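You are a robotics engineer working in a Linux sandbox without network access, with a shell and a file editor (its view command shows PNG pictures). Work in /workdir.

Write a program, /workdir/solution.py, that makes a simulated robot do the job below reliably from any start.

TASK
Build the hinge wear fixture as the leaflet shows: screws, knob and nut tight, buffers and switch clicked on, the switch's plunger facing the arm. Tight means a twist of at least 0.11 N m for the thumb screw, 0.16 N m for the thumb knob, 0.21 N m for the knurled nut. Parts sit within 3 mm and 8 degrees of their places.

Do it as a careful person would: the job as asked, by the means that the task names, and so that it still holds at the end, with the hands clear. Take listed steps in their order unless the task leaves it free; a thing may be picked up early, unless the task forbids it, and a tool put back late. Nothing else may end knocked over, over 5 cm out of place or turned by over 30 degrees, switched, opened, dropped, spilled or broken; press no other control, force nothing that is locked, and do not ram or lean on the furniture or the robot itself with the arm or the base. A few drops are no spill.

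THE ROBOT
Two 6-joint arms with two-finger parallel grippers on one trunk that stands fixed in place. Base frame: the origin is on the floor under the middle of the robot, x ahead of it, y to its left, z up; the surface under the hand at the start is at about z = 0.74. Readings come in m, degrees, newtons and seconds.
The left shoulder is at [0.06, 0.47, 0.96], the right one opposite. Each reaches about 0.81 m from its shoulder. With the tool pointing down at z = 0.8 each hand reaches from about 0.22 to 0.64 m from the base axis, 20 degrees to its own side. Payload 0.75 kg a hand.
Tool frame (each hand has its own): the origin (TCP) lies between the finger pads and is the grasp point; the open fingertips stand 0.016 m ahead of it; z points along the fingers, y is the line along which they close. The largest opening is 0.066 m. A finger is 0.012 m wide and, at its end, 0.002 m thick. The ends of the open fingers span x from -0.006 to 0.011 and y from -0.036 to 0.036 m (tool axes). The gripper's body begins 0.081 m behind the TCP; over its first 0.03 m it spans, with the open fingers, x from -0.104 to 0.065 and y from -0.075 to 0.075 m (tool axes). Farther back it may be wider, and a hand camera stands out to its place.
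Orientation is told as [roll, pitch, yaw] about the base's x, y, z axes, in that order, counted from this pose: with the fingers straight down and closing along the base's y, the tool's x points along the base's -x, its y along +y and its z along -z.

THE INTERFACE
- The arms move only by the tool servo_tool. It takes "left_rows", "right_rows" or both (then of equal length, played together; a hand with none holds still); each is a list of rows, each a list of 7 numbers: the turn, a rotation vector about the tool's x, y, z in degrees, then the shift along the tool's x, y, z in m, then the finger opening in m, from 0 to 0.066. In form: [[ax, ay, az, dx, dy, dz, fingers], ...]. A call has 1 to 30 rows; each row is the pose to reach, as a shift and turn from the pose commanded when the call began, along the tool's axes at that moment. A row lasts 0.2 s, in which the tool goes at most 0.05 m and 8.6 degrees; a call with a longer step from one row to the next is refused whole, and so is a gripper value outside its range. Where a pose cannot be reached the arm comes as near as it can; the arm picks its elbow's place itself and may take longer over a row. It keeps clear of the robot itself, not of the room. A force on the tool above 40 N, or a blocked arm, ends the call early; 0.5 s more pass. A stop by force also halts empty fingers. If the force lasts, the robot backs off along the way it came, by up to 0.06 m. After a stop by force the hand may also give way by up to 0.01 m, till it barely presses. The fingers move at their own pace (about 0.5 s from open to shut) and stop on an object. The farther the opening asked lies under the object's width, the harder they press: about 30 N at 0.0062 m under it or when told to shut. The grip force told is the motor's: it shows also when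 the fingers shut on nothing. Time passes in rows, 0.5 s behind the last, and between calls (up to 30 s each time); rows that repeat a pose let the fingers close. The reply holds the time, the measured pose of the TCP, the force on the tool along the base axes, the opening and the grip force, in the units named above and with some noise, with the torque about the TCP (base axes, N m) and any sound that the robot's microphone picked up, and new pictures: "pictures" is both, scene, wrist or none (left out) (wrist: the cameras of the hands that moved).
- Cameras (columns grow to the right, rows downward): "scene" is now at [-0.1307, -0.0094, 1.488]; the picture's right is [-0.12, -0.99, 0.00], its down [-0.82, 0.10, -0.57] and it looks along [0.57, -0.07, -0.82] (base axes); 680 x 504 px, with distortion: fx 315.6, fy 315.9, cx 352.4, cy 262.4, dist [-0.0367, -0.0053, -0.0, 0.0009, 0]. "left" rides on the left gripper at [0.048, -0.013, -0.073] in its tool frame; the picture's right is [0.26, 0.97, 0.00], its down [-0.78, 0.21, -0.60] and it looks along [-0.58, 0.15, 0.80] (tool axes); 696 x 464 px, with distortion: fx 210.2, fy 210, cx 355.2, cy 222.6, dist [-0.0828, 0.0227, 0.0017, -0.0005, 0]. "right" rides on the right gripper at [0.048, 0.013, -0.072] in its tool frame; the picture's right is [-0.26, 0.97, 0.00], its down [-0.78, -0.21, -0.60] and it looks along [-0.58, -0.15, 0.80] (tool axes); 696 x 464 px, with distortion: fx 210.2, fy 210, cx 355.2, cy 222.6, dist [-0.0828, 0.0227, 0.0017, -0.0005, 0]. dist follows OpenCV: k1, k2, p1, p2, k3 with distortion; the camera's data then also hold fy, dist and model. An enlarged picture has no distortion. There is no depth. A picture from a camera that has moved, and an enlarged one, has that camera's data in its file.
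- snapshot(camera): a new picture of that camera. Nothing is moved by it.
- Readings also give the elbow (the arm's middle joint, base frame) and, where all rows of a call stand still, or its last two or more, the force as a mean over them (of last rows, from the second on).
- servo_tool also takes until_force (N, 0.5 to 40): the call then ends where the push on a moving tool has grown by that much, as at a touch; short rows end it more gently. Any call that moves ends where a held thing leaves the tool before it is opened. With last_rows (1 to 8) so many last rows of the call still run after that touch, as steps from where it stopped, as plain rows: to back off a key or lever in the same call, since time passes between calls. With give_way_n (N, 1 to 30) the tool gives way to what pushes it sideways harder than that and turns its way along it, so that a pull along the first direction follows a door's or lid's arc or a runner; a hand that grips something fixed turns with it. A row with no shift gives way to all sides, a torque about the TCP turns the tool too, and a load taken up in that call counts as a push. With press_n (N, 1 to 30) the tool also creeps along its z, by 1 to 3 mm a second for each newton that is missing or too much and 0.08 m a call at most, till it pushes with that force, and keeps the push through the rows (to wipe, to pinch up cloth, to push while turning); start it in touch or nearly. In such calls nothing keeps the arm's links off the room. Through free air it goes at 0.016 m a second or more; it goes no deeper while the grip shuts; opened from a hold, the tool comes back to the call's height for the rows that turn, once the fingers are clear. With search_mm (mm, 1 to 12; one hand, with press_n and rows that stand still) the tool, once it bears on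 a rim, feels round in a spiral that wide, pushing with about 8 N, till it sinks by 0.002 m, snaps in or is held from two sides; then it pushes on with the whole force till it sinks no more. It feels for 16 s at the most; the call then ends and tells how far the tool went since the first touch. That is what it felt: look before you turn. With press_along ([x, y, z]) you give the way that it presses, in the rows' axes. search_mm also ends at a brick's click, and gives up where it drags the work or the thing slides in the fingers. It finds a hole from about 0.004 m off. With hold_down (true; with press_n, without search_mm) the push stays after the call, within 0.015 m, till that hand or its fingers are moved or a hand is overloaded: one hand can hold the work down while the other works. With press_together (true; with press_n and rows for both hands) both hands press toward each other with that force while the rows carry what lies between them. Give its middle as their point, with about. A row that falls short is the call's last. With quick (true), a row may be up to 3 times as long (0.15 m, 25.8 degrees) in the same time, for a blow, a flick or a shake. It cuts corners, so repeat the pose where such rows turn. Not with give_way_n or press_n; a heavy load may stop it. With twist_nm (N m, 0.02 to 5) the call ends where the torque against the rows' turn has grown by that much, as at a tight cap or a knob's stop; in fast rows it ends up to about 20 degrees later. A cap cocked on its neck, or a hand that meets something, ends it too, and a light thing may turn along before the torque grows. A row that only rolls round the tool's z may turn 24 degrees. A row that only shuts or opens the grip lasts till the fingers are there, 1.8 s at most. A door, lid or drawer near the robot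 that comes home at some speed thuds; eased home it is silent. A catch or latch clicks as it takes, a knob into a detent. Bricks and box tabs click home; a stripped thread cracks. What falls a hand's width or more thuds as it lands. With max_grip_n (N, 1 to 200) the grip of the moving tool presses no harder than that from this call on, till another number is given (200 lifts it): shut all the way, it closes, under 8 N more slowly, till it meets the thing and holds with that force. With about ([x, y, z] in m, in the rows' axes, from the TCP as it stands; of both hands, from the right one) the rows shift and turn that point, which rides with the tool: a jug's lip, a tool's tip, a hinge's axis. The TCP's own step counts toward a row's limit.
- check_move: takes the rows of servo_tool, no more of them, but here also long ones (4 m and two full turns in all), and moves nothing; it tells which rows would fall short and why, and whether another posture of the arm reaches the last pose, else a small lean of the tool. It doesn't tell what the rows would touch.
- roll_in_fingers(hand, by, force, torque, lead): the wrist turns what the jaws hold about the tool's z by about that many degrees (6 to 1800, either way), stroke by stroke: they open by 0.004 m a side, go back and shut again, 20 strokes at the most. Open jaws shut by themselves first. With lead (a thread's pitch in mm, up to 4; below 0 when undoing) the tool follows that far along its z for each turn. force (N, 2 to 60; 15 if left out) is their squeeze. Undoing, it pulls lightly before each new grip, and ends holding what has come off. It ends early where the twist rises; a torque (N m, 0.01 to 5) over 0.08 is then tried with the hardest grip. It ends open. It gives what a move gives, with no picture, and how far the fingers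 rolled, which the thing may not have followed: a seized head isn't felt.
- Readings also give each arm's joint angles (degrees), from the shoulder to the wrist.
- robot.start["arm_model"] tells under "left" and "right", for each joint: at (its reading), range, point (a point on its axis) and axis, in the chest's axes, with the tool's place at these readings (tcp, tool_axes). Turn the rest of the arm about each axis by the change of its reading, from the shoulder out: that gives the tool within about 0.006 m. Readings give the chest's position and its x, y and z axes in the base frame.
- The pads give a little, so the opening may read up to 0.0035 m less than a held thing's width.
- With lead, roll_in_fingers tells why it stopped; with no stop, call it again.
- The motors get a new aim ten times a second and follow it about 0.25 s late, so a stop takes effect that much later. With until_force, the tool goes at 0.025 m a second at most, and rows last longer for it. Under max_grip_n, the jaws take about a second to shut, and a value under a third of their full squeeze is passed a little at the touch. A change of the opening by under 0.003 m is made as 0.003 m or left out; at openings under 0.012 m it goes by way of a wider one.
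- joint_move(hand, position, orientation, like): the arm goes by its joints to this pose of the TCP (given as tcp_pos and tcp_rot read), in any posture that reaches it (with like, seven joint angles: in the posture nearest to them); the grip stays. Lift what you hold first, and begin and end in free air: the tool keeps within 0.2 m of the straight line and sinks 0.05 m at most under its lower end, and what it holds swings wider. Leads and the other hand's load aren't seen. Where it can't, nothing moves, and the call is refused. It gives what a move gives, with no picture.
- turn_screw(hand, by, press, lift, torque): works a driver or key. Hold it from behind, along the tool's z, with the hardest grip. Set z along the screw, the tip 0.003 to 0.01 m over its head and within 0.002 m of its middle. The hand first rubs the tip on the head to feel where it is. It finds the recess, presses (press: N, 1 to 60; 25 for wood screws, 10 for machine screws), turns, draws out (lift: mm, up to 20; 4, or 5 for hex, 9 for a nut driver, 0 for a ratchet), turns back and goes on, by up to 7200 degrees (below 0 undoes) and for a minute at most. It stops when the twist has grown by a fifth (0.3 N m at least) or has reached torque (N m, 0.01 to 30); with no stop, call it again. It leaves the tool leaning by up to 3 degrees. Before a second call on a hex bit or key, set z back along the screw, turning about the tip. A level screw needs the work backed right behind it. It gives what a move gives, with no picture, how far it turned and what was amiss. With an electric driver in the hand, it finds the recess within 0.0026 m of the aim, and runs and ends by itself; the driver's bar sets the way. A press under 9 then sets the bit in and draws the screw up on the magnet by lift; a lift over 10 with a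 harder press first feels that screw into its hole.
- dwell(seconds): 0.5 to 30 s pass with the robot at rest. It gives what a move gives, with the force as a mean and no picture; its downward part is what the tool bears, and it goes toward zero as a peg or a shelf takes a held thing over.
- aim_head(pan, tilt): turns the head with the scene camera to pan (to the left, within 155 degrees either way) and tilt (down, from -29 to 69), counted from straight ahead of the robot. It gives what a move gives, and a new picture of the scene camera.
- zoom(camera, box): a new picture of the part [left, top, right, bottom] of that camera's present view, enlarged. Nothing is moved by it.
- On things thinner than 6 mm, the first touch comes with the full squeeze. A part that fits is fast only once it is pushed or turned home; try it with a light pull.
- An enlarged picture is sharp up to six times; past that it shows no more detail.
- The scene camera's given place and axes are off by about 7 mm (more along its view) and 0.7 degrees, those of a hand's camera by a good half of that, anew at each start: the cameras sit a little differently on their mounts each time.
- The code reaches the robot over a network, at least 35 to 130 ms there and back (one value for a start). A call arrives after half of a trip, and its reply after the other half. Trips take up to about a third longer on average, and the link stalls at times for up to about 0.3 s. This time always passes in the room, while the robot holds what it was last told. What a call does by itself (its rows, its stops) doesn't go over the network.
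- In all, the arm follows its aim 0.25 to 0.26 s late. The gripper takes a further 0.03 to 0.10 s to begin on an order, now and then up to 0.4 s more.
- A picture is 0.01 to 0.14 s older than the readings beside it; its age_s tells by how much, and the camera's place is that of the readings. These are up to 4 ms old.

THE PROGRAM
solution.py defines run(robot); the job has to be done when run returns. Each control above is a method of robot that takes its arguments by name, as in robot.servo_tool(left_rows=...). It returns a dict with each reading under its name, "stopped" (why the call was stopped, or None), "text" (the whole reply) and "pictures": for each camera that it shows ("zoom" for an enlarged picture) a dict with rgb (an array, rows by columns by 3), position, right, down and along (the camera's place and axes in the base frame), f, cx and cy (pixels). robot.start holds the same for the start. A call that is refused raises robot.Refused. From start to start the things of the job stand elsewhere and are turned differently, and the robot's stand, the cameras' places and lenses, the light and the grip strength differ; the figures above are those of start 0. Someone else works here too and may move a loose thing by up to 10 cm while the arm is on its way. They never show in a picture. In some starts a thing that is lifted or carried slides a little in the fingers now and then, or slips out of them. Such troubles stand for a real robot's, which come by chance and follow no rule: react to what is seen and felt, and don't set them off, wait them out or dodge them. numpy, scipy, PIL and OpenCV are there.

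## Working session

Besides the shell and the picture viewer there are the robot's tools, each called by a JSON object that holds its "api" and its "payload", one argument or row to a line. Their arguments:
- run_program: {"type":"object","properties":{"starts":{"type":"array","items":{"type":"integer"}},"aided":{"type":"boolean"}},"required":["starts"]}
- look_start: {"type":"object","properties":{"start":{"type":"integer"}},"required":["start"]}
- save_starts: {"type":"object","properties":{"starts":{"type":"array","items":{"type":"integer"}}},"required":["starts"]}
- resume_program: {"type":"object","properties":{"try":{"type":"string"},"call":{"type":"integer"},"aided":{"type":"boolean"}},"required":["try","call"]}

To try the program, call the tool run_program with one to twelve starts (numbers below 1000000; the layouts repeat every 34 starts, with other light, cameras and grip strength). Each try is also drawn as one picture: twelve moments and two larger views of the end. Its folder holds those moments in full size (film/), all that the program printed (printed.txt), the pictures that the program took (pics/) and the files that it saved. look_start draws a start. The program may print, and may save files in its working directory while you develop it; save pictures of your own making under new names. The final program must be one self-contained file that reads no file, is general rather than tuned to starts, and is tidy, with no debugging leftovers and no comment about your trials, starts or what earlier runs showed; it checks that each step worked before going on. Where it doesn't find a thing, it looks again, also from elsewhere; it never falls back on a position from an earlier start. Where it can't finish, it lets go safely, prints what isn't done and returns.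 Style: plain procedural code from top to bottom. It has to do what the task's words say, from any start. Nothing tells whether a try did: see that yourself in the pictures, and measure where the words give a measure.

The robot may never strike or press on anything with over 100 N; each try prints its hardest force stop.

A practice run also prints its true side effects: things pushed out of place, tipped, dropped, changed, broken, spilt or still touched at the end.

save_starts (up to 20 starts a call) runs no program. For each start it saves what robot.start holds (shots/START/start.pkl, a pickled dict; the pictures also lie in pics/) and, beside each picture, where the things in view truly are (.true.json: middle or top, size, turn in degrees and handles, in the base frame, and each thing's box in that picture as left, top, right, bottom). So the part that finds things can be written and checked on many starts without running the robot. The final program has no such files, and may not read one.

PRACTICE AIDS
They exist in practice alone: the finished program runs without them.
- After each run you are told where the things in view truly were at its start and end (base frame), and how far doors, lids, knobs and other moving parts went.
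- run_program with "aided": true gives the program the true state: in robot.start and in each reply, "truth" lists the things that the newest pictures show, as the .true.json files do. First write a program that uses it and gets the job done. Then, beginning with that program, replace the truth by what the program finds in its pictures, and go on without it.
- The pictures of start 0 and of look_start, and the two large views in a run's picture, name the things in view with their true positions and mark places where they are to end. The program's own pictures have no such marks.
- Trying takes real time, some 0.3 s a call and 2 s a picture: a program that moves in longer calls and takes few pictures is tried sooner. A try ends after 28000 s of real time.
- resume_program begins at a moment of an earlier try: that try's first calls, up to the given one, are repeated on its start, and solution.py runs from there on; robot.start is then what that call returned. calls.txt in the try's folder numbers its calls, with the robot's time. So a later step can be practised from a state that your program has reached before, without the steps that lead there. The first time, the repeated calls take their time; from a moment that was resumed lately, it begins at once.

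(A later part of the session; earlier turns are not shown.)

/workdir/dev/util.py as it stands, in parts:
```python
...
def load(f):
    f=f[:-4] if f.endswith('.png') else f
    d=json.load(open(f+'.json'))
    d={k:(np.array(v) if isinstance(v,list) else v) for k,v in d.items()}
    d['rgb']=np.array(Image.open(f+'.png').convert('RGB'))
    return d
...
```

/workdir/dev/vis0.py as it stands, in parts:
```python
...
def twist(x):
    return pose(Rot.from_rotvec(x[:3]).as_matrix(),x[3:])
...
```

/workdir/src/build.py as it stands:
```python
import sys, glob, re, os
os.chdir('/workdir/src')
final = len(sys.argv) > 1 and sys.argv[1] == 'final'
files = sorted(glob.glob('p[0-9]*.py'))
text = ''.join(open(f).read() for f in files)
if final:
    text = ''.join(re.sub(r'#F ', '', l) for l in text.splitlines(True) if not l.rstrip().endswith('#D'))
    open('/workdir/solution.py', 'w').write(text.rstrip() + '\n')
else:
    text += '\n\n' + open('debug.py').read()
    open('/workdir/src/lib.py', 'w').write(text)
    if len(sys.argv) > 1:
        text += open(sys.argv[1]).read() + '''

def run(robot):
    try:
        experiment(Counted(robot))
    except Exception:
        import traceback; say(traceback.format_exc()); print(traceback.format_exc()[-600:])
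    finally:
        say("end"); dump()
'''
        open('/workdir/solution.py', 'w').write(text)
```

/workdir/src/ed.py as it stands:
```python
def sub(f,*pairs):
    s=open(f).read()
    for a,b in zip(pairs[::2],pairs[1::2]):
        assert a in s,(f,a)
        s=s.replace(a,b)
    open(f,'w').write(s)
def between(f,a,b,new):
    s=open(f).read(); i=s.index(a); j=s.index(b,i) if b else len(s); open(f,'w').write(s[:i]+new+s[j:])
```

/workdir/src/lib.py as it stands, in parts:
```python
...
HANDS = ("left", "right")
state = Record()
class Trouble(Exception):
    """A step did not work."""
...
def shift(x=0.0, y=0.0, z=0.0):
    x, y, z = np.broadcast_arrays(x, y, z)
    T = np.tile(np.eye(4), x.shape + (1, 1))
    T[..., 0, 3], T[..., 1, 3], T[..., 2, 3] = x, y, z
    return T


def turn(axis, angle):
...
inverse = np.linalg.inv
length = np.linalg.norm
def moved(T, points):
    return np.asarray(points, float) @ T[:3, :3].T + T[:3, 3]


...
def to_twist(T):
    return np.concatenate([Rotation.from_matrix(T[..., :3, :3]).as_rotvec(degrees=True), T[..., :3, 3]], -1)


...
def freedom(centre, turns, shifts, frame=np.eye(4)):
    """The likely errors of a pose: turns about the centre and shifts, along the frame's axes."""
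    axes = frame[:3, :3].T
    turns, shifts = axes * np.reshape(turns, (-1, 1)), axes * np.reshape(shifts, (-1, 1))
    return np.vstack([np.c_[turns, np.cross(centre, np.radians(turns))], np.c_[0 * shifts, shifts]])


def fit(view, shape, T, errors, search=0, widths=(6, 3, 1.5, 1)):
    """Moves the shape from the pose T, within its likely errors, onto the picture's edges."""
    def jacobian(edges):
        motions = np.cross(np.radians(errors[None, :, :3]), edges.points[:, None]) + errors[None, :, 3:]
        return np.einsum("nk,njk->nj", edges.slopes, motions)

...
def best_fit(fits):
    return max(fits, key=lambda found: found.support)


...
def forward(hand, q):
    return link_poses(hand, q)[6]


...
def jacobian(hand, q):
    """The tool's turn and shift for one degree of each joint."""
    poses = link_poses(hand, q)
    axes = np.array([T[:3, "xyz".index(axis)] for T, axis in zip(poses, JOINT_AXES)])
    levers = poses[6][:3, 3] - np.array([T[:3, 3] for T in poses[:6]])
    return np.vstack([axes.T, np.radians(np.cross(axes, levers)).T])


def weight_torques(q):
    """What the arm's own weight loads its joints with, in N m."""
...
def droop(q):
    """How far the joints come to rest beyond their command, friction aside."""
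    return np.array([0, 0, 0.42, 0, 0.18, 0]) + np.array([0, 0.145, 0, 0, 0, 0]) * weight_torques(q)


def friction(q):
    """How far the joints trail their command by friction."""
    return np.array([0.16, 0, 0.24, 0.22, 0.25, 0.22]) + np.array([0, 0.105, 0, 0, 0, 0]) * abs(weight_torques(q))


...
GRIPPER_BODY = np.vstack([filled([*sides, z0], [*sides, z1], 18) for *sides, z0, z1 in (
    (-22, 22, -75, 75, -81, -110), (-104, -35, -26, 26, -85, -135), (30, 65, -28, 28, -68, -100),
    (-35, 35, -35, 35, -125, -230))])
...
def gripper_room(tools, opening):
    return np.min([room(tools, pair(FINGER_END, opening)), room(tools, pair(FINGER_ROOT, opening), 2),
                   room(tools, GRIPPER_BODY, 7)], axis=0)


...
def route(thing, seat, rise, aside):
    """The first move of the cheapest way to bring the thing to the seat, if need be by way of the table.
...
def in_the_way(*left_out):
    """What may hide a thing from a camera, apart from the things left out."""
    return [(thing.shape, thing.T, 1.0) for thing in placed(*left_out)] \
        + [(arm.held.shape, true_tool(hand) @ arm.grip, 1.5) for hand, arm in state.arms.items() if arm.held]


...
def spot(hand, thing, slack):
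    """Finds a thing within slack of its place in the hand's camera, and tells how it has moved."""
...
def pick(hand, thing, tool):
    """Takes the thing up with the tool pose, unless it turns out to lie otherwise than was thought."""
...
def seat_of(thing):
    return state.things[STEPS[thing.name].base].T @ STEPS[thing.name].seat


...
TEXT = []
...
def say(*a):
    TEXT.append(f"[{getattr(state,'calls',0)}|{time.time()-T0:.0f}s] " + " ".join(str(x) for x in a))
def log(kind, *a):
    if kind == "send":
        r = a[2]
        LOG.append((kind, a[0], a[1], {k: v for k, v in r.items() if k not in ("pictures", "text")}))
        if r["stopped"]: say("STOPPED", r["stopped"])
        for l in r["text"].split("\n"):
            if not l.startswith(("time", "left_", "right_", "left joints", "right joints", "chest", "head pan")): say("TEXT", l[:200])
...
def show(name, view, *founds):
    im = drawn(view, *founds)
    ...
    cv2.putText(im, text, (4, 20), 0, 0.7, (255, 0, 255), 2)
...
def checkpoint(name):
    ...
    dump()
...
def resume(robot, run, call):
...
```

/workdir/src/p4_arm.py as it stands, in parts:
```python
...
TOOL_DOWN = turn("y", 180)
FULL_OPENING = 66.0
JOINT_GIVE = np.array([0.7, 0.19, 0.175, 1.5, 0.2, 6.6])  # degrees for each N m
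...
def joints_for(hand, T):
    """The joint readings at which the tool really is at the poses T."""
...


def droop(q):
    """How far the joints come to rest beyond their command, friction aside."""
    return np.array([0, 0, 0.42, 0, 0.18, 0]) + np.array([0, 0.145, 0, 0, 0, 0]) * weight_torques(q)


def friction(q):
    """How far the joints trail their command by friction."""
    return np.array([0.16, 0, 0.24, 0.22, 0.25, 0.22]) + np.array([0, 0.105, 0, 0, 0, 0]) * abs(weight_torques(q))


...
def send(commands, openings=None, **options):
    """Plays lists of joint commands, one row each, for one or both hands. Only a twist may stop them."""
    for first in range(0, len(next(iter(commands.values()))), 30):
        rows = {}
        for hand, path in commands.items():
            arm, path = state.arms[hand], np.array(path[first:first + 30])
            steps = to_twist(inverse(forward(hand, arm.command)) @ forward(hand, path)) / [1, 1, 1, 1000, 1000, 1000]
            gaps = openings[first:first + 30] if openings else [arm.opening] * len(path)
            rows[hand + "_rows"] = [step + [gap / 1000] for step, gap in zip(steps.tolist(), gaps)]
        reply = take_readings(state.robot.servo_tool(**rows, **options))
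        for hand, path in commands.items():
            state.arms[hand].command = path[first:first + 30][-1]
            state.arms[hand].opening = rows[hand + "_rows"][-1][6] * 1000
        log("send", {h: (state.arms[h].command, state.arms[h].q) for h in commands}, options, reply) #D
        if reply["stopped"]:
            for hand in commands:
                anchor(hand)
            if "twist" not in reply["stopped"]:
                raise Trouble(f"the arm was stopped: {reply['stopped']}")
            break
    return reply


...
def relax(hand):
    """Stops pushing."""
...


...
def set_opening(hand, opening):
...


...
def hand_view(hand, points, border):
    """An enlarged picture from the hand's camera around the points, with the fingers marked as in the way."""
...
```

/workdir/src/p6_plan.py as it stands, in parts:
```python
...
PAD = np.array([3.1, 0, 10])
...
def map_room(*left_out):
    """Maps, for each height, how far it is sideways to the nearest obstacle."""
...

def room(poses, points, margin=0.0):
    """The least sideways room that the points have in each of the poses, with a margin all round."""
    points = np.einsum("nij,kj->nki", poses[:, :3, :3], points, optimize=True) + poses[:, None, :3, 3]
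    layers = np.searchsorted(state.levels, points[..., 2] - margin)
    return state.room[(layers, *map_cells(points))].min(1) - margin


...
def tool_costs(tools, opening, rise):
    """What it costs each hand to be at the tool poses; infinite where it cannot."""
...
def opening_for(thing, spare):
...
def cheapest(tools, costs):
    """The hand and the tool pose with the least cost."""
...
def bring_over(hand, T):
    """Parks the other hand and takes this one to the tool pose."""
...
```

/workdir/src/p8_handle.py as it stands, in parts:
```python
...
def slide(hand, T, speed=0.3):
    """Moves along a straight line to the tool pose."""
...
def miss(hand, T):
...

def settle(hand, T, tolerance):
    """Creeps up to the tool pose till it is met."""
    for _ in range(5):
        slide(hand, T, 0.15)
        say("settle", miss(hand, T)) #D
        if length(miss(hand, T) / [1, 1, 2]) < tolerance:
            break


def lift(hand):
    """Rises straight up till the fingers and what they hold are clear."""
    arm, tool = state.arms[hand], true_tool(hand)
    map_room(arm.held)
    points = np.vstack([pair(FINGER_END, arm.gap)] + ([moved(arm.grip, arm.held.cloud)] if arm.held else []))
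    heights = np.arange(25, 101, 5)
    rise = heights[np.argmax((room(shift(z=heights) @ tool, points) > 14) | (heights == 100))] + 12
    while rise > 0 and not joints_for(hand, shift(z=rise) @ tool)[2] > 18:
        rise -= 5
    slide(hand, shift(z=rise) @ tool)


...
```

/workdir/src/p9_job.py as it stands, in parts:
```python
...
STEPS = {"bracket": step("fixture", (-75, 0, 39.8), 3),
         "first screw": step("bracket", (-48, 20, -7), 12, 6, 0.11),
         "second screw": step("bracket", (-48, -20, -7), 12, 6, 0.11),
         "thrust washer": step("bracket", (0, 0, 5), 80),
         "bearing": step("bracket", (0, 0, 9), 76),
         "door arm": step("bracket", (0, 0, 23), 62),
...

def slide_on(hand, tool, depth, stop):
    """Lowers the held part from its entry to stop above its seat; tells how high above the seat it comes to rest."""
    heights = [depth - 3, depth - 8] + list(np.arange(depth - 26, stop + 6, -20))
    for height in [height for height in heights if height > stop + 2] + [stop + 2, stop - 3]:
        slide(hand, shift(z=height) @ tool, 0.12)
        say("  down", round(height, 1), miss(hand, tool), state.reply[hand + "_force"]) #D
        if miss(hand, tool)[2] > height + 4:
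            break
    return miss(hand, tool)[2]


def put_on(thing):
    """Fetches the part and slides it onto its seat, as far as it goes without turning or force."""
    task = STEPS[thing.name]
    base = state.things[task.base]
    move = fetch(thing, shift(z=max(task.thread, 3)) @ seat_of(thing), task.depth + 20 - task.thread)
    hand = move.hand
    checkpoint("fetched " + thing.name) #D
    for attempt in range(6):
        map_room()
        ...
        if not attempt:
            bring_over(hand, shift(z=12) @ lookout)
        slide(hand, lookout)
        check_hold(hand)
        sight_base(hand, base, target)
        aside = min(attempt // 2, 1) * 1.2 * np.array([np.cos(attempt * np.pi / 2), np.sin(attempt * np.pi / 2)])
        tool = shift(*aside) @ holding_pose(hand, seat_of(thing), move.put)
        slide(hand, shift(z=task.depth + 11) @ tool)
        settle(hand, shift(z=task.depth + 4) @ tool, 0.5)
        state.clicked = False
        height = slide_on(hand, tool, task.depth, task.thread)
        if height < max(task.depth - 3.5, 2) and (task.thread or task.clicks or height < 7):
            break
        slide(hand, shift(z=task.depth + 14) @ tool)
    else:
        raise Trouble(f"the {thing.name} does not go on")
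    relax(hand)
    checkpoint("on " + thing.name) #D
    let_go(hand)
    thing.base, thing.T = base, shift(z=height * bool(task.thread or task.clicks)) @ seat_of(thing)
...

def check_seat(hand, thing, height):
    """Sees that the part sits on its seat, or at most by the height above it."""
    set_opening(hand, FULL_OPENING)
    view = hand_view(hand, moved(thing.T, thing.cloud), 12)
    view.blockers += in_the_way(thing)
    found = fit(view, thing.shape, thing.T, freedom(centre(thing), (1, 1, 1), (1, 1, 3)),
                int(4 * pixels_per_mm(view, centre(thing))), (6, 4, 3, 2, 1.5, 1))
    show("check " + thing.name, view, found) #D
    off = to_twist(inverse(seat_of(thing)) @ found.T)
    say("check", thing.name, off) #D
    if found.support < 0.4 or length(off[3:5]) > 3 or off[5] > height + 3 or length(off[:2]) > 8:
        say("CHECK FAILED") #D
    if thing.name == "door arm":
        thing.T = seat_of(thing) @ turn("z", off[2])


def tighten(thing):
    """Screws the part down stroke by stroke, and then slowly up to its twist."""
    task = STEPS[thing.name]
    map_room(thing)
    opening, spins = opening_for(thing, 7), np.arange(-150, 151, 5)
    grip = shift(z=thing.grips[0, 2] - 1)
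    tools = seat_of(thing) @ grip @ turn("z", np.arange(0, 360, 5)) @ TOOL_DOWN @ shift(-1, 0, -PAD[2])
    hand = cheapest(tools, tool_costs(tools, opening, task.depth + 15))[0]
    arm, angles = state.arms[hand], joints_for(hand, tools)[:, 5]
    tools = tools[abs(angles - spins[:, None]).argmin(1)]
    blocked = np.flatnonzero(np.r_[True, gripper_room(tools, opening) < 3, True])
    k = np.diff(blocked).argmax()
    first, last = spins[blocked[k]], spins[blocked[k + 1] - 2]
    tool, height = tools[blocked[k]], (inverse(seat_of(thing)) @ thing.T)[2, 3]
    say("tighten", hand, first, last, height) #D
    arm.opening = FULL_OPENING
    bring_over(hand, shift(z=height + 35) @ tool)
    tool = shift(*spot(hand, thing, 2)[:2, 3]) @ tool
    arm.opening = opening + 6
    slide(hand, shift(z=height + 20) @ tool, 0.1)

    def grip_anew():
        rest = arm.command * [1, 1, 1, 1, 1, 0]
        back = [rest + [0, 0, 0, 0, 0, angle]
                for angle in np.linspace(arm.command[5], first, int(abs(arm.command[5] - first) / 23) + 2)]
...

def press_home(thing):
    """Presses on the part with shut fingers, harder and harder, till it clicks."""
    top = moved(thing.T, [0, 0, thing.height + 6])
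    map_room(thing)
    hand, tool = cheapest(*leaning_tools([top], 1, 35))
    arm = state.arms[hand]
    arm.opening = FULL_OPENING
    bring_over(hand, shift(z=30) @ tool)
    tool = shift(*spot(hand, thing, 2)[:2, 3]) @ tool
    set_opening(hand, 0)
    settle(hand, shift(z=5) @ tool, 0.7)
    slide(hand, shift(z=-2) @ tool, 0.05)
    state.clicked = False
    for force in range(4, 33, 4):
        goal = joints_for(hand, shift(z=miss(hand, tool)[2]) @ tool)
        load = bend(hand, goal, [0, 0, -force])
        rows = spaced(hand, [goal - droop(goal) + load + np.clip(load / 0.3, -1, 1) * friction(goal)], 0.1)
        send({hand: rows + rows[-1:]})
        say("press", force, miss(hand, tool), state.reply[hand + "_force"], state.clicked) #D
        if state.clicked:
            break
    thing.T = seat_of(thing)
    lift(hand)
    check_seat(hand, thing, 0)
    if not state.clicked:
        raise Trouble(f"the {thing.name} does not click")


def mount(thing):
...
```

```bash
cd /workdir; python vw.py 026 3 0.72 16,20,21,22,28,29; grep -E "settle|down" runs/026_start0/say.txt | sed -n '5,40p' | cut -c1-120
```

```text
[137|113s] touch down [ 1.24 -1.15 -0.16]
[145|124s] settle [ 1.41 -0.95  0.32]
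[146|125s] settle [-0.34 -0.46 -0.02]
[157|147s] settle [1.38 0.21 2.49]
[158|147s] settle [ 0.92 -0.55  1.31]
[159|149s] settle [1.18 0.09 1.13]
[160|149s] settle [ 0.72 -0.74  0.86]
[161|150s] settle [ 1.3  -0.44  1.05]
[162|152s]   down 2 [ 0.12 -0.14  0.28] [1.2, 0.5, 3.4]
[163|153s]   down -3 [ 1.49 -0.12 -0.05] [-2.2, 1.7, 8.9]
[175|170s] settle [ 1.92 -2.94  0.94]
[176|171s] settle [ 1.12 -0.98  0.83]
[177|172s] settle [ 1.59 -1.36  0.95]
[178|172s] settle [ 1.5  -0.69  0.88]
[179|173s] settle [ 1.31 -0.73  0.75]
[189|192s] settle [ 0.5  -0.61 -1.77]
[190|193s] settle [ 1.31 -0.91 -1.47]
[191|194s] settle [ 0.7  -0.89 -1.08]
[192|195s] settle [ 0.86 -0.84 -0.87]
[193|196s] settle [ 1.12 -0.52 -0.58]
[194|199s]   down 9 [ 1.77 -1.22 11.27] [-1.7, 1.0, 6.1]
[195|200s]   down 8 [ 1.84 -0.98 11.44] [-10.7, 2.8, 9.2]
[196|202s]   down 3 [ 2.12 -1.41 11.12] [-11.1, 5.8, 12.8]
[203|213s] settle [ 0.68  0.57 -2.31]
[204|215s] settle [ 0.1   0.47 -2.23]
[205|216s] settle [ 0.99  0.12 -0.2 ]
[206|217s] settle [ 0.87 -0.04 -0.78]
[207|218s] settle [ 2.22 -0.13  2.57]
[208|220s]   down 9 [ 2.42 -0.58 11.12] [-14.6, 5.5, 8.9]
[209|222s]   down 8 [ 2.14 -0.85 11.31] [-11.9, 4.3, 4.5]
[210|224s]   down 3 [ 2.57 -0.73 11.1 ] [-8.4, 4.0, 12.0]
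[217|235s] settle [-0.38  0.01 -3.15]
[218|236s] settle [ 1.19 -0.86 -3.1 ]
[219|237s] settle [ 0.75  0.15 -0.46]
[220|238s] settle [ 2.3  -0.38 -0.08]
[221|239s] settle [ 1.94 -0.78  0.63]
```

View /tmp/m.png

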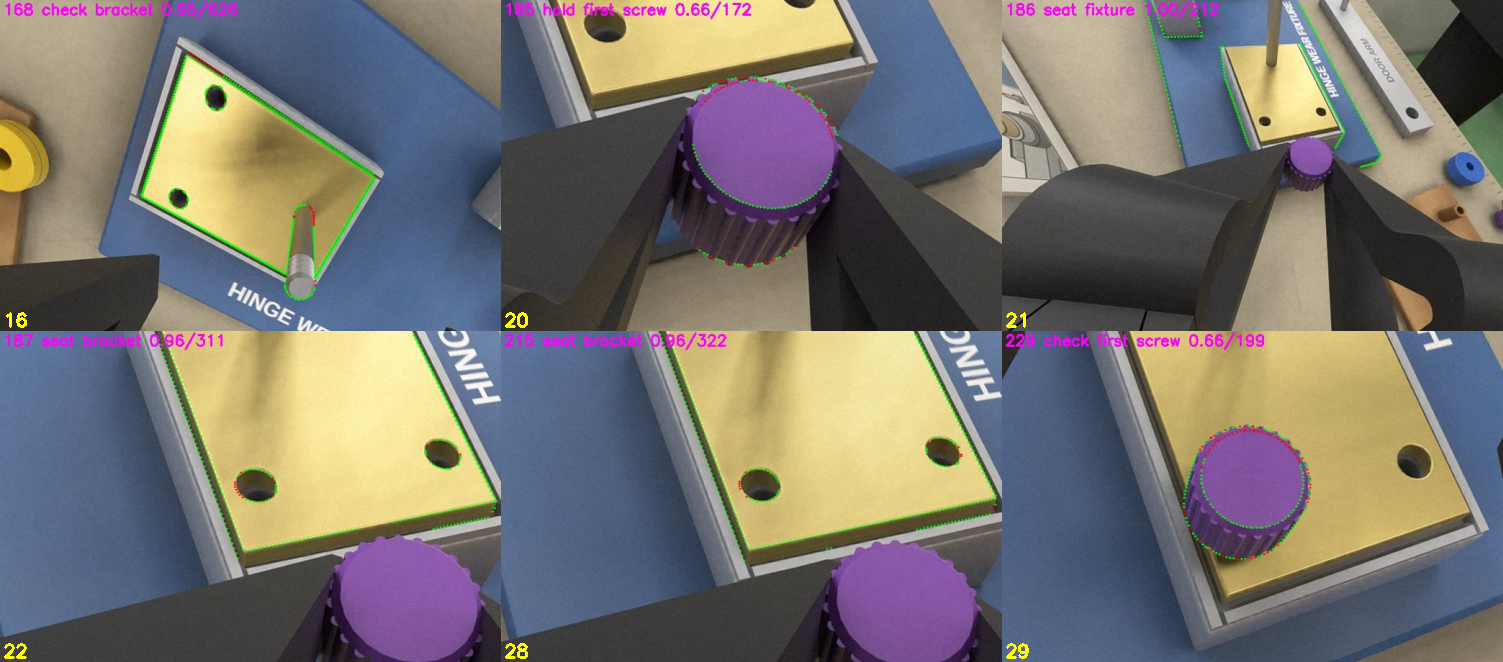

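```bash
cd /workdir/src; cat > j1.py <<'E'
from lib import *
import sys
L=pickle.load(open('/workdir/runs/026_start0/log.pkl','rb'))
S=[(l[1]['left'],l[3]['time']) for l in L if l[0]=='send' and 'left' in l[1]]
prev=None
for (c,q),t in S:
    if prev is not None and (352<t<372 or 377<t<400):
        print(round(t),'dc',c-prev[0],'dq',q-prev[1],'lag',c+droop(q)-q)
    prev=(c,q)
print(q,friction(q),jacobian('left',q)[3:])
E
python j1.py
```

```text
354 dc [  0.15  -6.65  -0.32 -13.46   2.78  14.52] dq [  0.03  -5.86   0.07 -12.31   3.08  13.3 ] lag [-0.02 -0.7   0.09 -0.21 -0.03  0.19]
360 dc [   5.72   34.38  -59.11 -109.71   67.07   29.6 ] dq [   5.6    33.2   -58.9  -109.48   66.82   29.81] lag [ 0.1   0.89 -0.12 -0.45  0.22 -0.03]
361 dc [ 0.13  1.39 -0.56 -0.21 -0.86  1.1 ] dq [ 0.09  1.57 -0.69 -0.23 -0.6   0.99] lag [ 0.14  0.71  0.01 -0.43 -0.04  0.09]
364 dc [-5.22  3.77 -7.86 -1.36 -1.78 -5.98] dq [-4.97  3.68 -7.64 -1.45 -1.75 -5.8 ] lag [-0.11  0.85 -0.21 -0.34 -0.07 -0.09]
365 dc [ 0.23  0.84 -0.28 -0.02 -0.31  0.9 ] dq [-0.02  1.19 -0.97 -0.01  0.02  0.61] lag [ 0.14  0.5   0.48 -0.34 -0.39  0.2 ]
367 dc [ 0.02 -1.98  0.48 -0.    0.   -0.25] dq [ 0.   -0.02 -0.08 -0.01 -0.14 -0.32] lag [ 0.16 -1.46  1.03 -0.33 -0.25  0.27]
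368 dc [-0.    0.   -0.    0.01  0.25  0.25] dq [-0.03 -0.15  0.22  0.03 -0.01  0.42] lag [ 0.19 -1.31  0.81 -0.35  0.01  0.1 ]
369 dc [ 0.04 -0.    0.   -0.01  0.02 -0.44] dq [ 0.01 -0.02 -0.02  0.02  0.   -0.24] lag [ 0.22 -1.29  0.83 -0.38  0.03 -0.1 ]
370 dc [-0.01  0.   -0.    0.   -0.01  0.44] dq [ 0.05 -0.05  0.07 -0.06 -0.02  0.02] lag [ 0.15 -1.25  0.76 -0.32  0.04  0.31]
372 dc [-0.08  2.84 -0.33 -0.01 -0.56  0.45] dq [ 0.    0.44  0.01 -0.27 -0.52  0.68] lag [ 0.07  1.15  0.41 -0.06  0.01  0.08]
378 dc [ 5.02 -3.63  7.68  1.98  1.4   6.21] dq [ 4.96 -3.77  7.82  2.03  1.24  6.18] lag [ 0.08 -1.03  0.51 -0.23  0.51  0.22]
381 dc [-5.2   5.92 -8.23 -2.4  -2.07 -5.89] dq [-5.11  4.2  -7.85 -2.1  -1.26 -5.67] lag [-0.01  0.73  0.12 -0.54 -0.29  0.01]
382 dc [ 0.32  0.84  0.12 -0.02 -0.31  0.91] dq [ 0.19  0.94 -0.3  -0.16 -0.35  0.7 ] lag [ 0.12  0.63  0.54 -0.4  -0.25  0.21]
384 dc [-0.22 -1.98  0.08 -0.    0.25 -0.23] dq [-0.01 -0.06  0.19 -0.09  0.01 -0.42] lag [-0.09 -1.29  0.43 -0.32 -0.01  0.4 ]
385 dc [ 0.02  0.    0.    0.05 -0.02  0.23] dq [-0.01 -0.47  0.41  0.02 -0.42  0.61] lag [-0.06 -0.82  0.02 -0.28  0.39  0.02]
386 dc [ 0.02  1.98 -0.48 -0.03  0.27 -0.44] dq [ 0.    0.12 -0.04 -0.12  0.02 -0.18] lag [-0.05  1.04 -0.42 -0.2   0.64 -0.23]
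387 dc [-0.01 -0.55  0.    0.21  0.    0.2 ] dq [ 0.01  0.15 -1.06  0.19  0.67 -0.44] lag [-0.06  0.34  0.64 -0.17 -0.03  0.4 ]
389 dc [-0.01  1.41  0.15 -0.25 -0.79  0.69] dq [ 0.05  0.85  0.02 -0.46 -0.58  0.82] lag [-0.13  0.91  0.77  0.04 -0.25  0.27]
390 dc [-0.07 -0.54 -0.05  0.44  0.13  0.05] dq [-0.09 -0.02 -0.16  0.27  0.07 -0.  ] lag [-0.1   0.39  0.88  0.21 -0.18  0.32]
391 dc [ 0.12  1.29 -0.28 -0.28 -0.37  0.31] dq [ 0.13  0.22 -0.08 -0.48  0.11  0.13] lag [-0.11  1.47  0.68  0.42 -0.66  0.51]
393 dc [-0.08 -4.79  1.05  0.32  1.47 -1.92] dq [-0.03 -2.29  1.28  0.8   0.44 -1.21] lag [-0.16 -1.03  0.45 -0.07  0.37 -0.2 ]
395 dc [ 5.1  -3.63  7.68  1.97  1.4   6.21] dq [ 4.9  -3.75  7.74  2.05  1.23  6.09] lag [ 0.04 -0.95  0.39 -0.14  0.54 -0.08]
398 dc [-5.22  5.66 -7.63 -2.44 -2.27 -5.7 ] dq [-5.15  4.07 -7.43 -2.16 -1.58 -5.9 ] lag [-0.03  0.67  0.19 -0.43 -0.15  0.12]
399 dc [ 0.32  0.84  0.2  -0.02 -0.31  0.91] dq [ 0.06  1.   -0.31  0.04 -0.09  0.59] lag [ 0.23  0.51  0.7  -0.48 -0.37  0.44]
[-37.85  51.87  56.38  -1.5   73.51 -67.94] [0.16 0.97 0.24 0.22 0.25 0.22] [[ 5.98 -2.14 -4.04  2.03 -2.76  0.  ]
 [ 7.55  1.66  3.14  2.65  2.11  0.  ]
 [-0.   -9.63 -4.87 -0.08  0.11 -0.  ]]
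```

```bash
cd /workdir/src; cat > j2.py <<'E'
from lib import *
import sys,glob
rows=[]
for d in sorted(glob.glob('/workdir/runs/0[12]*/log.pkl')):
    try: L=pickle.load(open(d,'rb'))
    except Exception: continue
    for h in HANDS:
        S=[(l[1][h],l[3]) for l in L if isinstance(l,tuple) and isinstance(l[0],str) and l[0]=='send' and isinstance(l[1],dict) and h in l[1]]
        for ((c0,q0),r0),((c,q),r) in zip(S,S[1:]):
            if r['stopped'] or r0['stopped']: continue
            if forward(h,q)[2,3]<75: continue
            rows.append(np.r_[q,q-q0,q-c,weight_torques(q),h=='left',int(d.split('_start')[1].split('/')[0])])
R=np.array(rows); print(R.shape,np.unique(R[:,-1],return_counts=True))
for j in range(6):
  for h in (1,0):
    m=(abs(R[:,6+j])>2)&(R[:,24]==h); s=np.sign(R[m,6+j]); G=R[m,18+j]; y=R[m,12+j]
    A=np.c_[s*0+1,-s,G,-s*abs(G)]; w=np.ones(len(y))
    for _ in range(6):
        x=np.linalg.lstsq(A*w[:,None],y*w,rcond=None)[0]; e=y-A@x; w=(1+(e/.25)**2)**-.5
    print(j+1,h,m.sum(),'const,fric,G,fricG',x.round(3).tolist(),'mad',(1.48*np.median(abs(e))).round(2),'G',np.percentile(G,[5,50,95]))
    if j==2 and h:
        for lo,hi in ((20,45),(45,60),(60,75),(75,90),(90,130)):
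            k=(R[m,2]>lo)&(R[m,2]<hi); print('     q3',lo,hi,[(int((k&(s==a)).sum()),np.median(y[k&(s==a)]).round(2),np.std(y[k&(s==a)]).round(2)) for a in (1,-1)])
E
python j2.py 2>&1 | grep -v Warn | sed 's/np.float64//g'
```

```text
  return _methods._mean(a, axis=axis, dtype=dtype,
  ret = ret.dtype.type(ret / rcount)
  ret = _var(a, axis=axis, dtype=dtype, out=out, ddof=ddof,
  arrmean = um.true_divide(arrmean, div, out=arrmean,
  ret = ret.dtype.type(ret / rcount)
(459, 26) (array([0.]), array([459]))
1 1 73 const,fric,G,fricG [-0.063, 0.058, 0.0, 0.0] mad 0.13 G [0. 0. 0.]
1 0 30 const,fric,G,fricG [0.042, 0.066, 0.0, 0.0] mad 0.13 G [0. 0. 0.]
2 1 92 const,fric,G,fricG [-0.195, 0.37, 0.177, 0.067] mad 0.21 G [2.65 8.34 9.67]
2 0 31 const,fric,G,fricG [0.128, 0.228, 0.129, 0.072] mad 0.12 G [2.63 7.34 9.4 ]
3 1 87 const,fric,G,fricG [0.376, -0.045, 0.016, 0.125] mad 0.23 G [2.86 3.76 3.97]
     q3 20 45 [(0, (nan), (nan)), (11, (0.85), (0.59))]
     q3 45 60 [(9, (0.03), (0.21)), (15, (0.86), (0.26))]
     q3 60 75 [(2, (0.22), (0.2)), (3, (0.59), (0.37))]
     q3 75 90 [(1, (-0.29), (0.0)), (9, (0.87), (0.17))]
     q3 90 130 [(31, (0.02), (0.28)), (5, (0.82), (0.21))]
3 0 31 const,fric,G,fricG [-0.082, 0.794, 0.137, -0.073] mad 0.09 G [3.   3.8  3.95]
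4 1 70 const,fric,G,fricG [-0.018, 0.152, 0.646, -0.004] mad 0.18 G [-0.43  0.    0.52]
4 0 28 const,fric,G,fricG [-0.062, 0.097, 0.837, 0.277] mad 0.17 G [-0.37  0.    0.49]
5 1 93 const,fric,G,fricG [0.089, 0.158, 0.585, 0.005] mad 0.21 G [-0.24  0.05  0.37]
5 0 32 const,fric,G,fricG [-0.01, 0.169, 0.591, 0.157] mad 0.18 G [-0.21  0.06  0.36]
6 1 99 const,fric,G,fricG [0.016, 0.136, 0.0, 0.0] mad 0.25 G [0. 0. 0.]
6 0 32 const,fric,G,fricG [0.07, 0.179, 0.0, 0.0] mad 0.18 G [0. 0. 0.]
```

```bash
cd /workdir/src; python - <<'E'
from ed import *
sub('p4_arm.py','if "twist" not in reply["stopped"]:','if "torque grew" not in reply["stopped"]:',
'return np.array([0, 0, 0.42, 0, 0.18, 0]) + np.array([0, 0.145, 0, 0, 0, 0]) * weight_torques(q)','return np.array([0, 0.15, 0.115, 0.7, 0.6, 0]) * weight_torques(q)',
'return np.array([0.16, 0, 0.24, 0.22, 0.25, 0.22]) + np.array([0, 0.105, 0, 0, 0, 0]) * abs(weight_torques(q))',
'return np.array([0.08, 0.3, 0.15, 0.14, 0.16, 0.17]) + np.array([0, 0.07, 0.075, 0, 0, 0]) * abs(weight_torques(q))')
between('p8_handle.py','def settle(','def lift(','''def settle(hand, T, tolerance):
    """Comes down on the tool pose, again and again with a better aim, till it is met. Gives that aim."""
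    aim = T
    for attempt in range(5):
        if attempt:
            aim = shift(*-0.7 * np.clip(miss(hand, T), -3, 3) * [1, 1, 0.5]) @ aim
            slide(hand, shift(z=7) @ aim, 0.2)
        slide(hand, aim, 0.1)
        say("settle", miss(hand, T)) #D
        if length(miss(hand, T) / [1, 1, 3]) < tolerance:
            break
    return aim


''')
sub('p9_job.py','''        settle(hand, shift(z=task.depth + 4) @ tool, 0.5)
        state.clicked = False
        height = slide_on(hand, tool, task.depth, task.thread)
''','''        state.clicked = False
        height = slide_on(hand, tool, task.depth, task.thread)
''')
between('p9_job.py','def slide_on(','def put_on(','''def slide_on(hand, tool, depth, stop):
    """Lowers the held part from its entry to stop above its seat; tells how high above the seat it comes to rest."""
    aim = shift(z=-depth - 3) @ settle(hand, shift(z=depth + 3) @ tool, 0.7)
    heights = [depth - 3, depth - 8] + list(np.arange(depth - 26, stop + 6, -20))
    for height in [height for height in heights if height > stop + 2] + [stop + 2, stop - 3]:
        slide(hand, shift(z=height) @ aim, 0.1)
        say("  down", round(height, 1), miss(hand, tool), state.reply[hand + "_force"]) #D
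        if miss(hand, tool)[2] > height + 4:
            break
    return miss(hand, tool)[2]


''')
E
cat > x10.py <<'E'
def experiment(robot):
    th = resume(robot, "026", 229)
    for name in list(STEPS)[1:]:
        mount(state.things[name]); checkpoint("mounted " + name)
E
python build.py x10.py; sed -n '227,231p' ../runs/026_start0/calls.txt
```

```text
227 413.3 s servo_tool
228 415.6 s servo_tool
229 415.7 s zoom
230 420.6 s servo_tool
231 420.7 s zoom
```

{"api": "resume_program", "payload": {
  "try": "026_start0",
  "call": 229
}}

```text
start 0: the program ran to its end; ended at 512 s after 62 calls; force stops 0; side effects: hw washer is still touched; picture: runs/027_start0/film.png
truly, at the start (base frame, m): hinge fixture middle [0.505, 0.0, 0.775], turned -90.0 degrees; pin bracket middle [0.723, 0.274, 0.782], turned 116.0 degrees; thrust washer middle [0.37, 0.395, 0.758], turned -90.0 degrees; thrust bearing middle [0.426, 0.203, 0.755], turned -131.0 degrees; door arm middle [0.347, 0.059, 0.772], turned -68.0 degrees; flanged bush middle [0.31, 0.323, 0.749], turned -44.0 degrees; spacer sleeve middle [0.36, 0.469, 0.75], turned 175.0 degrees; top washer middle [0.37, 0.335, 0.758], turned -90.0 degrees; black load disc middle [0.499, -0.228, 0.746], turned -46.0 degrees; silver load disc middle [0.471, -0.461, 0.746], turned -124.0 degrees; gold load disc middle [0.32, -0.371, 0.746], turned 136.0 degrees; thumb screw middle [0.498, 0.379, 0.749], turned 20.0 degrees; thumb screw middle [0.301, 0.249, 0.749], turned -125.0 degrees; thumb knob middle [0.316, 0.196, 0.748], turned 75.0 degrees; knurled nut middle [0.319, -0.123, 0.748], turned -90.0 degrees; count switch middle [0.444, -0.362, 0.753], turned 4.0 degrees
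truly, at the end (base frame, m): hinge fixture middle [0.466, 0.001, 0.775], turned -92.0 degrees; pin bracket middle [0.469, 0.098, 0.822], turned -92.0 degrees; thrust washer middle [0.371, 0.393, 0.758], turned -92.0 degrees; thrust bearing middle [0.426, 0.206, 0.755], turned -131.0 degrees; door arm middle [0.335, 0.038, 0.772], turned -90.0 degrees; flanged bush middle [0.31, 0.323, 0.749], turned -44.0 degrees; spacer sleeve middle [0.36, 0.469, 0.75], turned 175.0 degrees; top washer middle [0.37, 0.338, 0.758], turned -90.0 degrees; black load disc middle [0.499, -0.228, 0.746], turned -46.0 degrees; silver load disc middle [0.471, -0.461, 0.746], turned -124.0 degrees; gold load disc middle [0.32, -0.371, 0.746], turned 136.0 degrees; thumb screw middle [0.491, 0.124, 0.791], turned -179.0 degrees; thumb screw middle [0.301, 0.249, 0.749], turned -125.0 degrees; thumb knob middle [0.316, 0.196, 0.748], turned 75.0 degrees; knurled nut middle [0.319, -0.123, 0.748], turned -90.0 degrees; count switch middle [0.444, -0.362, 0.753], turned 4.0 degrees
e.things[name]); checkpoint("mounted " + name)
    ~~~~~^^^^^^^^^^^^^^^^^^^^
  File "solution.py", line 1739, in mount
    put_on(thing)
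    ~~~~~~^^^^^^^
  File "solution.py", line 1598, in put_on
    move = fetch(thing, shift(z=max(task.thread, 3)) @ seat_of(thing), task.depth + 20 - task.thread)
  File "solution.py", line 1388, in fetch
    if pick(move.hand, thing, move.pick):
       ~~~~^^^^^^^^^^^^^^^^^^^^^^^^^^^^^
  File "solution.py", line 1339, in pick
    raise Trouble(f"the fingers do not get round the {thing.name}")
<run_path>.Trouble: the fingers do not get round the second screw
```

```bash
cd /workdir; cat runs/027_start0/say.txt | cut -c1-220 | grep -v -E "^ "; python vw.py 027 3 0.72 1-6
```

```text
[229|162s] tighten left -150 -55 5.2844379884696195
[231|166s] view 1 231 spot first screw 0.61/199
[231|166s] spot [-0.11 -0.59 -0.99] [0.18 0.08 0.  ] at [498.56 124.83  52.29] 0.0
[234|169s] settle [ 0.16 -0.6  -0.03]
[236|174s] stroke 95 0.038 [-2.7   1.56  1.28] [0.08, 0.25, 0.07]
[238|180s] stroke 190 0.024 [-2.76  2.23 -1.37] [0.17, 0.23, 0.1]
[240|186s] stroke 285 0.019 [-3.64  2.46 -3.08] [-0.04, -0.1, 0.04]
[242|193s] stroke 380 0.11 [-4.5   3.08 -4.03] [-0.08, 0.17, 0.17]
[242|194s] checkpoint run down 242
[244|198s] snug 0 0.13 [-0.03, -0.27, 0.0]
[245|199s] snug 0.024 0.33 [-0.14, -0.22, 0.03]
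[246|201s] snug 0.024 0.14 [0.01, -0.22, 0.03]
[247|202s] snug 0.024 0.19 [-0.1, -0.26, 0.03]
[248|204s] snug 0.024 0.02 [0.15, -0.09, -0.01]
[249|205s] snug 0.058 0.56 [-0.07, -0.03, 0.04]
[250|207s] snug 0.058 0.09 [0.23, 0.06, 0.01]
[251|208s] snug 0.058 0.23 [-0.07, -0.15, 0.03]
[252|210s] snug 0.079 0.69 [-0.09, -0.17, 0.1]
[253|212s] snug 0.145 1.13 [0.03, -0.11, 0.22]
[254|213s] snug 0.145 0.54 [0.08, 0.01, 0.14]
[256|217s] snug 0.145 0.16 [0.1, 0.29, 0.03]
[257|219s] snug 0.145 0.01 [-0.04, -0.26, 0.04]
[258|220s] snug 0.145 -0.04 [-0.1, -0.34, 0.05]
[259|222s] snug 0.145 0.41 [-0.15, -0.38, 0.09]
[260|223s] snug 0.145 0.1 [-0.15, -0.38, 0.03]
[261|225s] snug 0.145 0.35 [-0.15, -0.32, 0.07]
[262|227s] snug 0.145 0.24 [-0.21, -0.3, 0.05]
[263|228s] snug 0.145 0.4 [-0.26, -0.32, 0.05]
[264|230s] snug 0.145 1.02 [-0.13, -0.38, 0.16]
[265|232s] snug 0.145 0.9 [-0.16, -0.34, 0.19]
[266|234s] snug 0.145 0.7 [-0.22, -0.33, 0.11]
[268|238s] snug 0.145 0.23 [0.07, -0.15, 0.0]
[269|240s] snug 0.145 0.05 [-0.1, -0.25, 0.07]
[270|241s] snug 0.145 0.16 [-0.07, -0.24, 0.02]
[271|242s] snug 0.145 0.16 [-0.05, -0.25, -0.01]
[272|244s] snug 0.145 0.81 [-0.29, -0.38, 0.15]
[273|245s] snug 0.297 2.13 [0.05, -0.21, 0.38]
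[277|250s] view 2 277 check first screw 0.64/199
[277|250s] check first screw [-0.1   0.64  0.14 -0.73 -3.66  2.84]
[277|250s] CHECK FAILED
[277|250s] checkpoint mounted first screw 277
[277|250s] route second screw left final tilt 45.0 45.0 grip [ 0.  0. 22.] costs [1.67 1.39 0.  ]
[279|254s] view 3 279 spot second screw 0.92/135
[279|254s] spot [ 0.06  0.22 -0.21] [ 0.02 -0.01  0.09] at [304.83 250.48   9.79] 90.0
[281|255s] view 4 281 spot second screw 0.89/173
[281|255s] spot [0.09 0.17 0.25] [ 0.04 -0.03 -0.08] at [304.91 250.64  10.04] 90.0
[283|257s] settle [ 4.66 -3.45  8.25]
[285|261s] settle [ 2.2  -2.16  7.8 ]
[287|264s] settle [ 1.74 -2.46  7.65]
[289|267s] settle [-0.1  -2.07  6.63]
[291|271s] settle [-0.7  -1.83  6.2 ]
[291|271s] Traceback (most recent call last):
<run_path>.Trouble: the fingers do not get round the second screw

[291|271s] end
```

View /tmp/m.png

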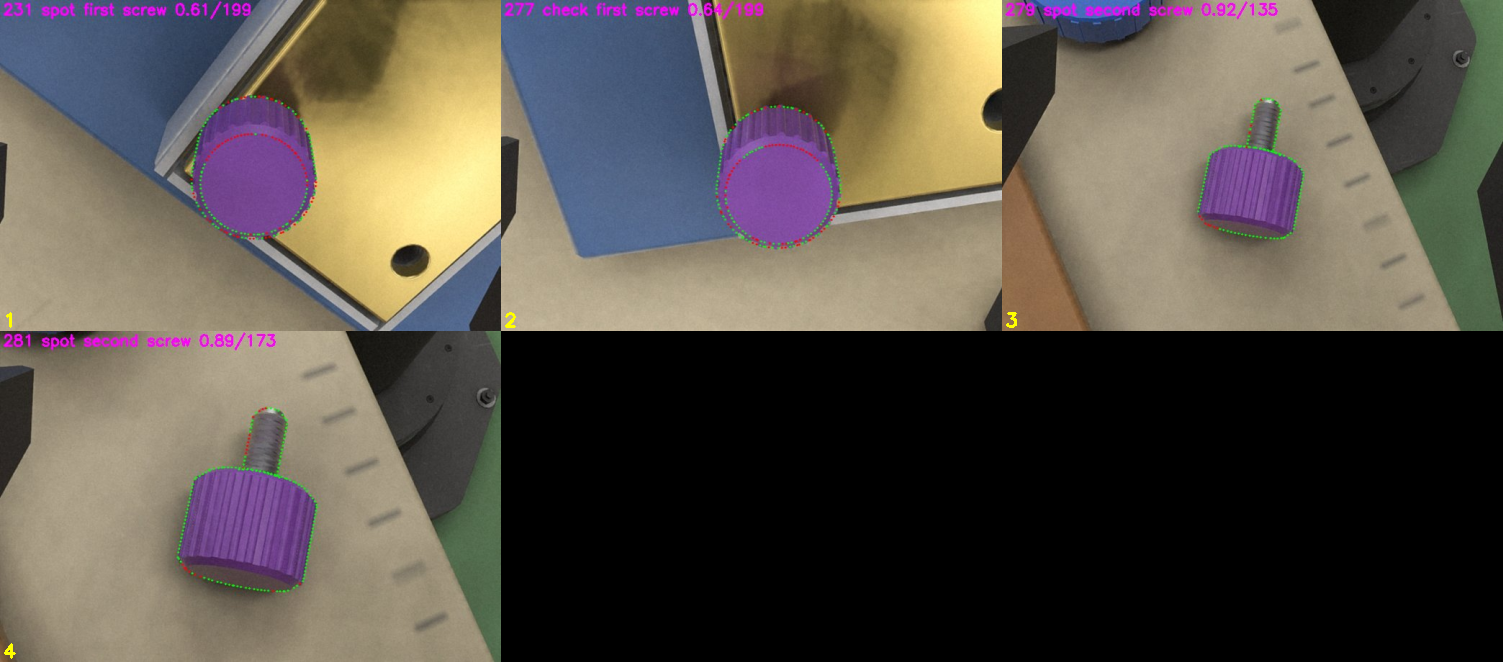

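```bash
cd /workdir; ls runs/027_start0/film; python - <<'E'
from PIL import Image
import pickle
im=Image.open('/workdir/runs/027_start0/film.png'); print(im.size); im.crop((0,400,1280,1000)).save('/tmp/m.png')
L=pickle.load(open('/workdir/runs/027_start0/log.pkl','rb'))
S=[l for l in L if l[0]=='send']; r=S[-1][3]; print({k:r[k] for k in r if 'left' in k})
E
```

```text
00_178s.png
01_197s.png
02_209s.png
03_233s.png
04_277s.png
05_311s.png
06_329s.png
07_367s.png
08_407s.png
09_452s.png
10_476s.png
11_512s.png
(1280, 1000)
{'left_tcp_pos': [0.3141, 0.2594, 0.7665], 'left_tcp_rot': [-0.3, 46.6, 56.1], 'left_force': [-2.2, -3.0, 28.2], 'left_wrist_torque': [3.24, -1.7, -0.46], 'left_finger_gap': 0.037, 'left_finger_force': 0.0, 'left_joint angles': [15.0, 34.2, 0.0, 120.5, 53.9, 58.6, 28.1], 'left_elbow': [0.2699, 0.4141, 1.175], "left joints allow a turn about the tool's z of": [200.0, -140.0]}
```

View /tmp/m.png

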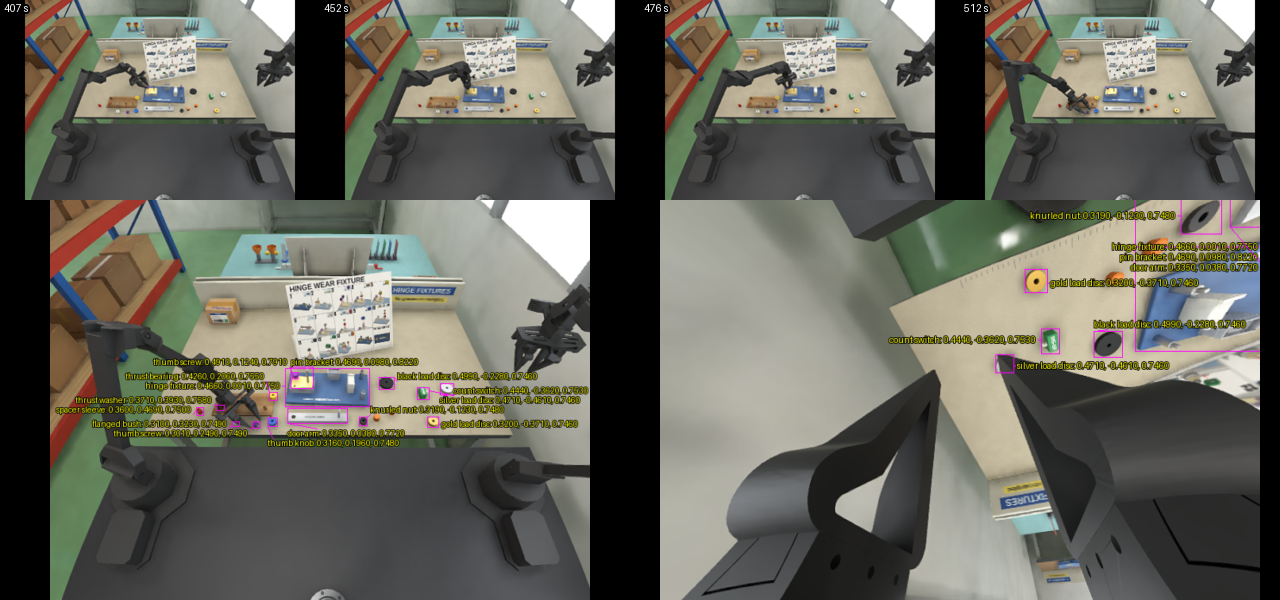

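```bash
cd /workdir/src; cat > off.py <<'E'
from lib import *
def load(run,call):
    r=Record(start={}); return resume(r,run,call)
E
cat > t.py <<'E'
from off import *
th=load('027',277); t=th['second screw']
m=route(t,shift(z=6)@seat_of(t),26); print(m.pick, TEXT[-1])
P=moved(m.pick,GRIPPER_BODY); k=P[:,2].argmin(); print(P[k],GRIPPER_BODY[k], gripper_room(m.pick[None],29), state.levels)
print(GRIPPER_BODY.min(0),GRIPPER_BODY.max(0))
E
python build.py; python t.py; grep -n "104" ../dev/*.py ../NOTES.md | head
```

```text
Traceback (most recent call last):
  File "/workdir/src/t.py", line 3, in <module>
    m=route(t,shift(z=6)@seat_of(t),26); print(m.pick, TEXT[-1])
TypeError: route() missing 1 required positional argument: 'aside'
```

```bash
cd /workdir/src; sed -i 's/,26); print/,26,False); print/' t.py; python t.py
```

```text
[[ -0.4   -0.82  -0.4  314.55]
 [ -0.58   0.57  -0.58 264.47]
 [  0.71   0.    -0.71  14.88]
 [  0.     0.     0.     1.  ]] [277|0s] route second screw left final tilt 45.0 45.0 grip [ 0.  0. 22.] costs [1.67 1.39 0.  ]
[411.74 359.82   1.44] [-104.  -26.  -85.] [12.] [  0.   8.  10.  12.  16.  17.  18.  20.  21.  22.  23.  25.  27.  43.  46.  56.  62.  63.  65.  68.  70. 126. 280.]
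[-104.  -75. -230.] [ 65.  75. -68.]
```

```bash
cd /workdir/src; python - <<'E'
from ed import *
sub('p6_plan.py','.min(1) - margin','.min(1) - float(margin)')
between('p9_job.py','def check_seat(','def press_home(','''def check_seat(hand, thing, height):
    """Sees that the part sits on its seat, or at most by the height above it."""
    set_opening(hand, FULL_OPENING)
    seat = seat_of(thing)
    view = hand_view(hand, moved(thing.T, thing.cloud), 14)
    view.blockers += in_the_way(thing)
    errors = freedom(moved(seat, thing.grips[0] * [0, 0, 1]), 1, (0.7, 0.7, 3))
    found = best_fit([fit(view, thing.shape, shift(z=z) @ seat, errors, 0, (8, 6, 4, 3, 2, 1.5, 1))
                      for z in range(0, int(height) + 13, 3)])
    show("check " + thing.name, view, found) #D
    off = to_twist(inverse(seat) @ found.T)
    say("check", thing.name, off) #D
    if found.support < 0.4 or length(off[3:5]) > 3 or off[5] > height + 3 or length(off[:2]) > 8:
        say("CHECK FAILED") #D
    if thing.name == "door arm":
        thing.T = seat_of(thing) @ turn("z", off[2])


def tighten(thing):
    """Screws the part down stroke by stroke, and then slowly up to its twist."""
    task = STEPS[thing.name]
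    map_room(thing)
    opening, spins = opening_for(thing, 7), np.arange(-150, 151, 5)
    tools = seat_of(thing) @ shift(z=thing.height - 4) @ turn("z", np.arange(360)) @ TOOL_DOWN @ shift(-1, 0, -PAD[2])
    hand = cheapest(tools, tool_costs(tools, opening, task.depth + 15))[0]
    arm, angles = state.arms[hand], joints_for(hand, tools)[:, 5]
    tools = tools[abs(angles - spins[:, None]).argmin(1)]
    blocked = np.flatnonzero(np.r_[True, gripper_room(tools, opening) < 3, True])
    k = np.diff(blocked).argmax()
    tool, first, last = tools[blocked[k]], spins[blocked[k]], spins[blocked[k + 1] - 2]
    say("tighten", hand, first, last) #D
    arm.opening = FULL_OPENING
    bring_over(hand, shift(z=task.thread + 35) @ tool)
    tool = shift(*spot(hand, thing, 2)[:2, 3]) @ tool
    arm.opening = opening + 6
    slide(hand, shift(z=task.thread + 20) @ tool, 0.1)

    def grip_anew():
        rest = arm.command * [1, 1, 1, 1, 1, 0]
        back = [rest + [0, 0, 0, 0, 0, angle]
                for angle in np.linspace(arm.command[5], first, int(abs(arm.command[5] - first) / 23) + 2)]
        send({hand: back[:1] + back + back[-1:]}, [opening] * (len(back) + 2))
        say("   at", miss(hand, tool)) #D
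        if length(miss(hand, tool)) > 2.3:
            slide(hand, shift(z=7) @ tool, 0.2)
            settle(hand, tool, 0.8)
            relax(hand)
        set_opening(hand, 0)
        if abs(arm.gap - thing.width + 1.5) > 3.5:
            raise Trouble(f"the fingers miss the {thing.name}")

    def roll(angle, **options):
        rows = [arm.command + [0, 0, 0, 0, 0, a] for a in np.linspace(0, angle, int(angle / 16) + 2)[1:]]
        reply = send({hand: rows + rows[-1:]}, **options)
        return np.inf if reply["stopped"] else (arm.command - arm.q - friction(arm.q))[5] / JOINT_GIVE[5]

    def snug():
        """Turns on in small steps till the twist is well over what is asked; tells the most that was felt."""
        grip_anew()
        twists = [0]
        while max(twists) < 1.4 * task.twist and len(twists) < 12 and arm.command[5] + 8 < last:
            twists.append(roll(8))
        say("snug", np.array(twists), round(arm.gap, 1), state.reply[hand + "_wrist_torque"]) #D
        return max(twists)

    turned, felt = 0, []
    while sum(twist > 1.4 * task.twist for twist in felt) < 2 and sum(twist > 1.1 * task.twist for twist in felt) < 4:
        if turned > 360 * (task.depth + 5):
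            raise Trouble(f"the {thing.name} turns without getting tight")
        if felt and felt[-1] > 0.8 * task.twist:
            felt.append(snug())
        else:
            grip_anew()
            felt = [min(roll(last - first, twist_nm=1.2 * task.twist), task.twist)]
            say("stroke", turned, round(felt[0], 3), round(arm.gap, 1), state.reply[hand + "_wrist_torque"]) #D
        turned += last - first
    set_opening(hand, opening)
    thing.T = seat_of(thing)
    lift(hand)
    check_seat(hand, thing, 0)


''')
E
python build.py x10.py
```

```text
(no output)
```

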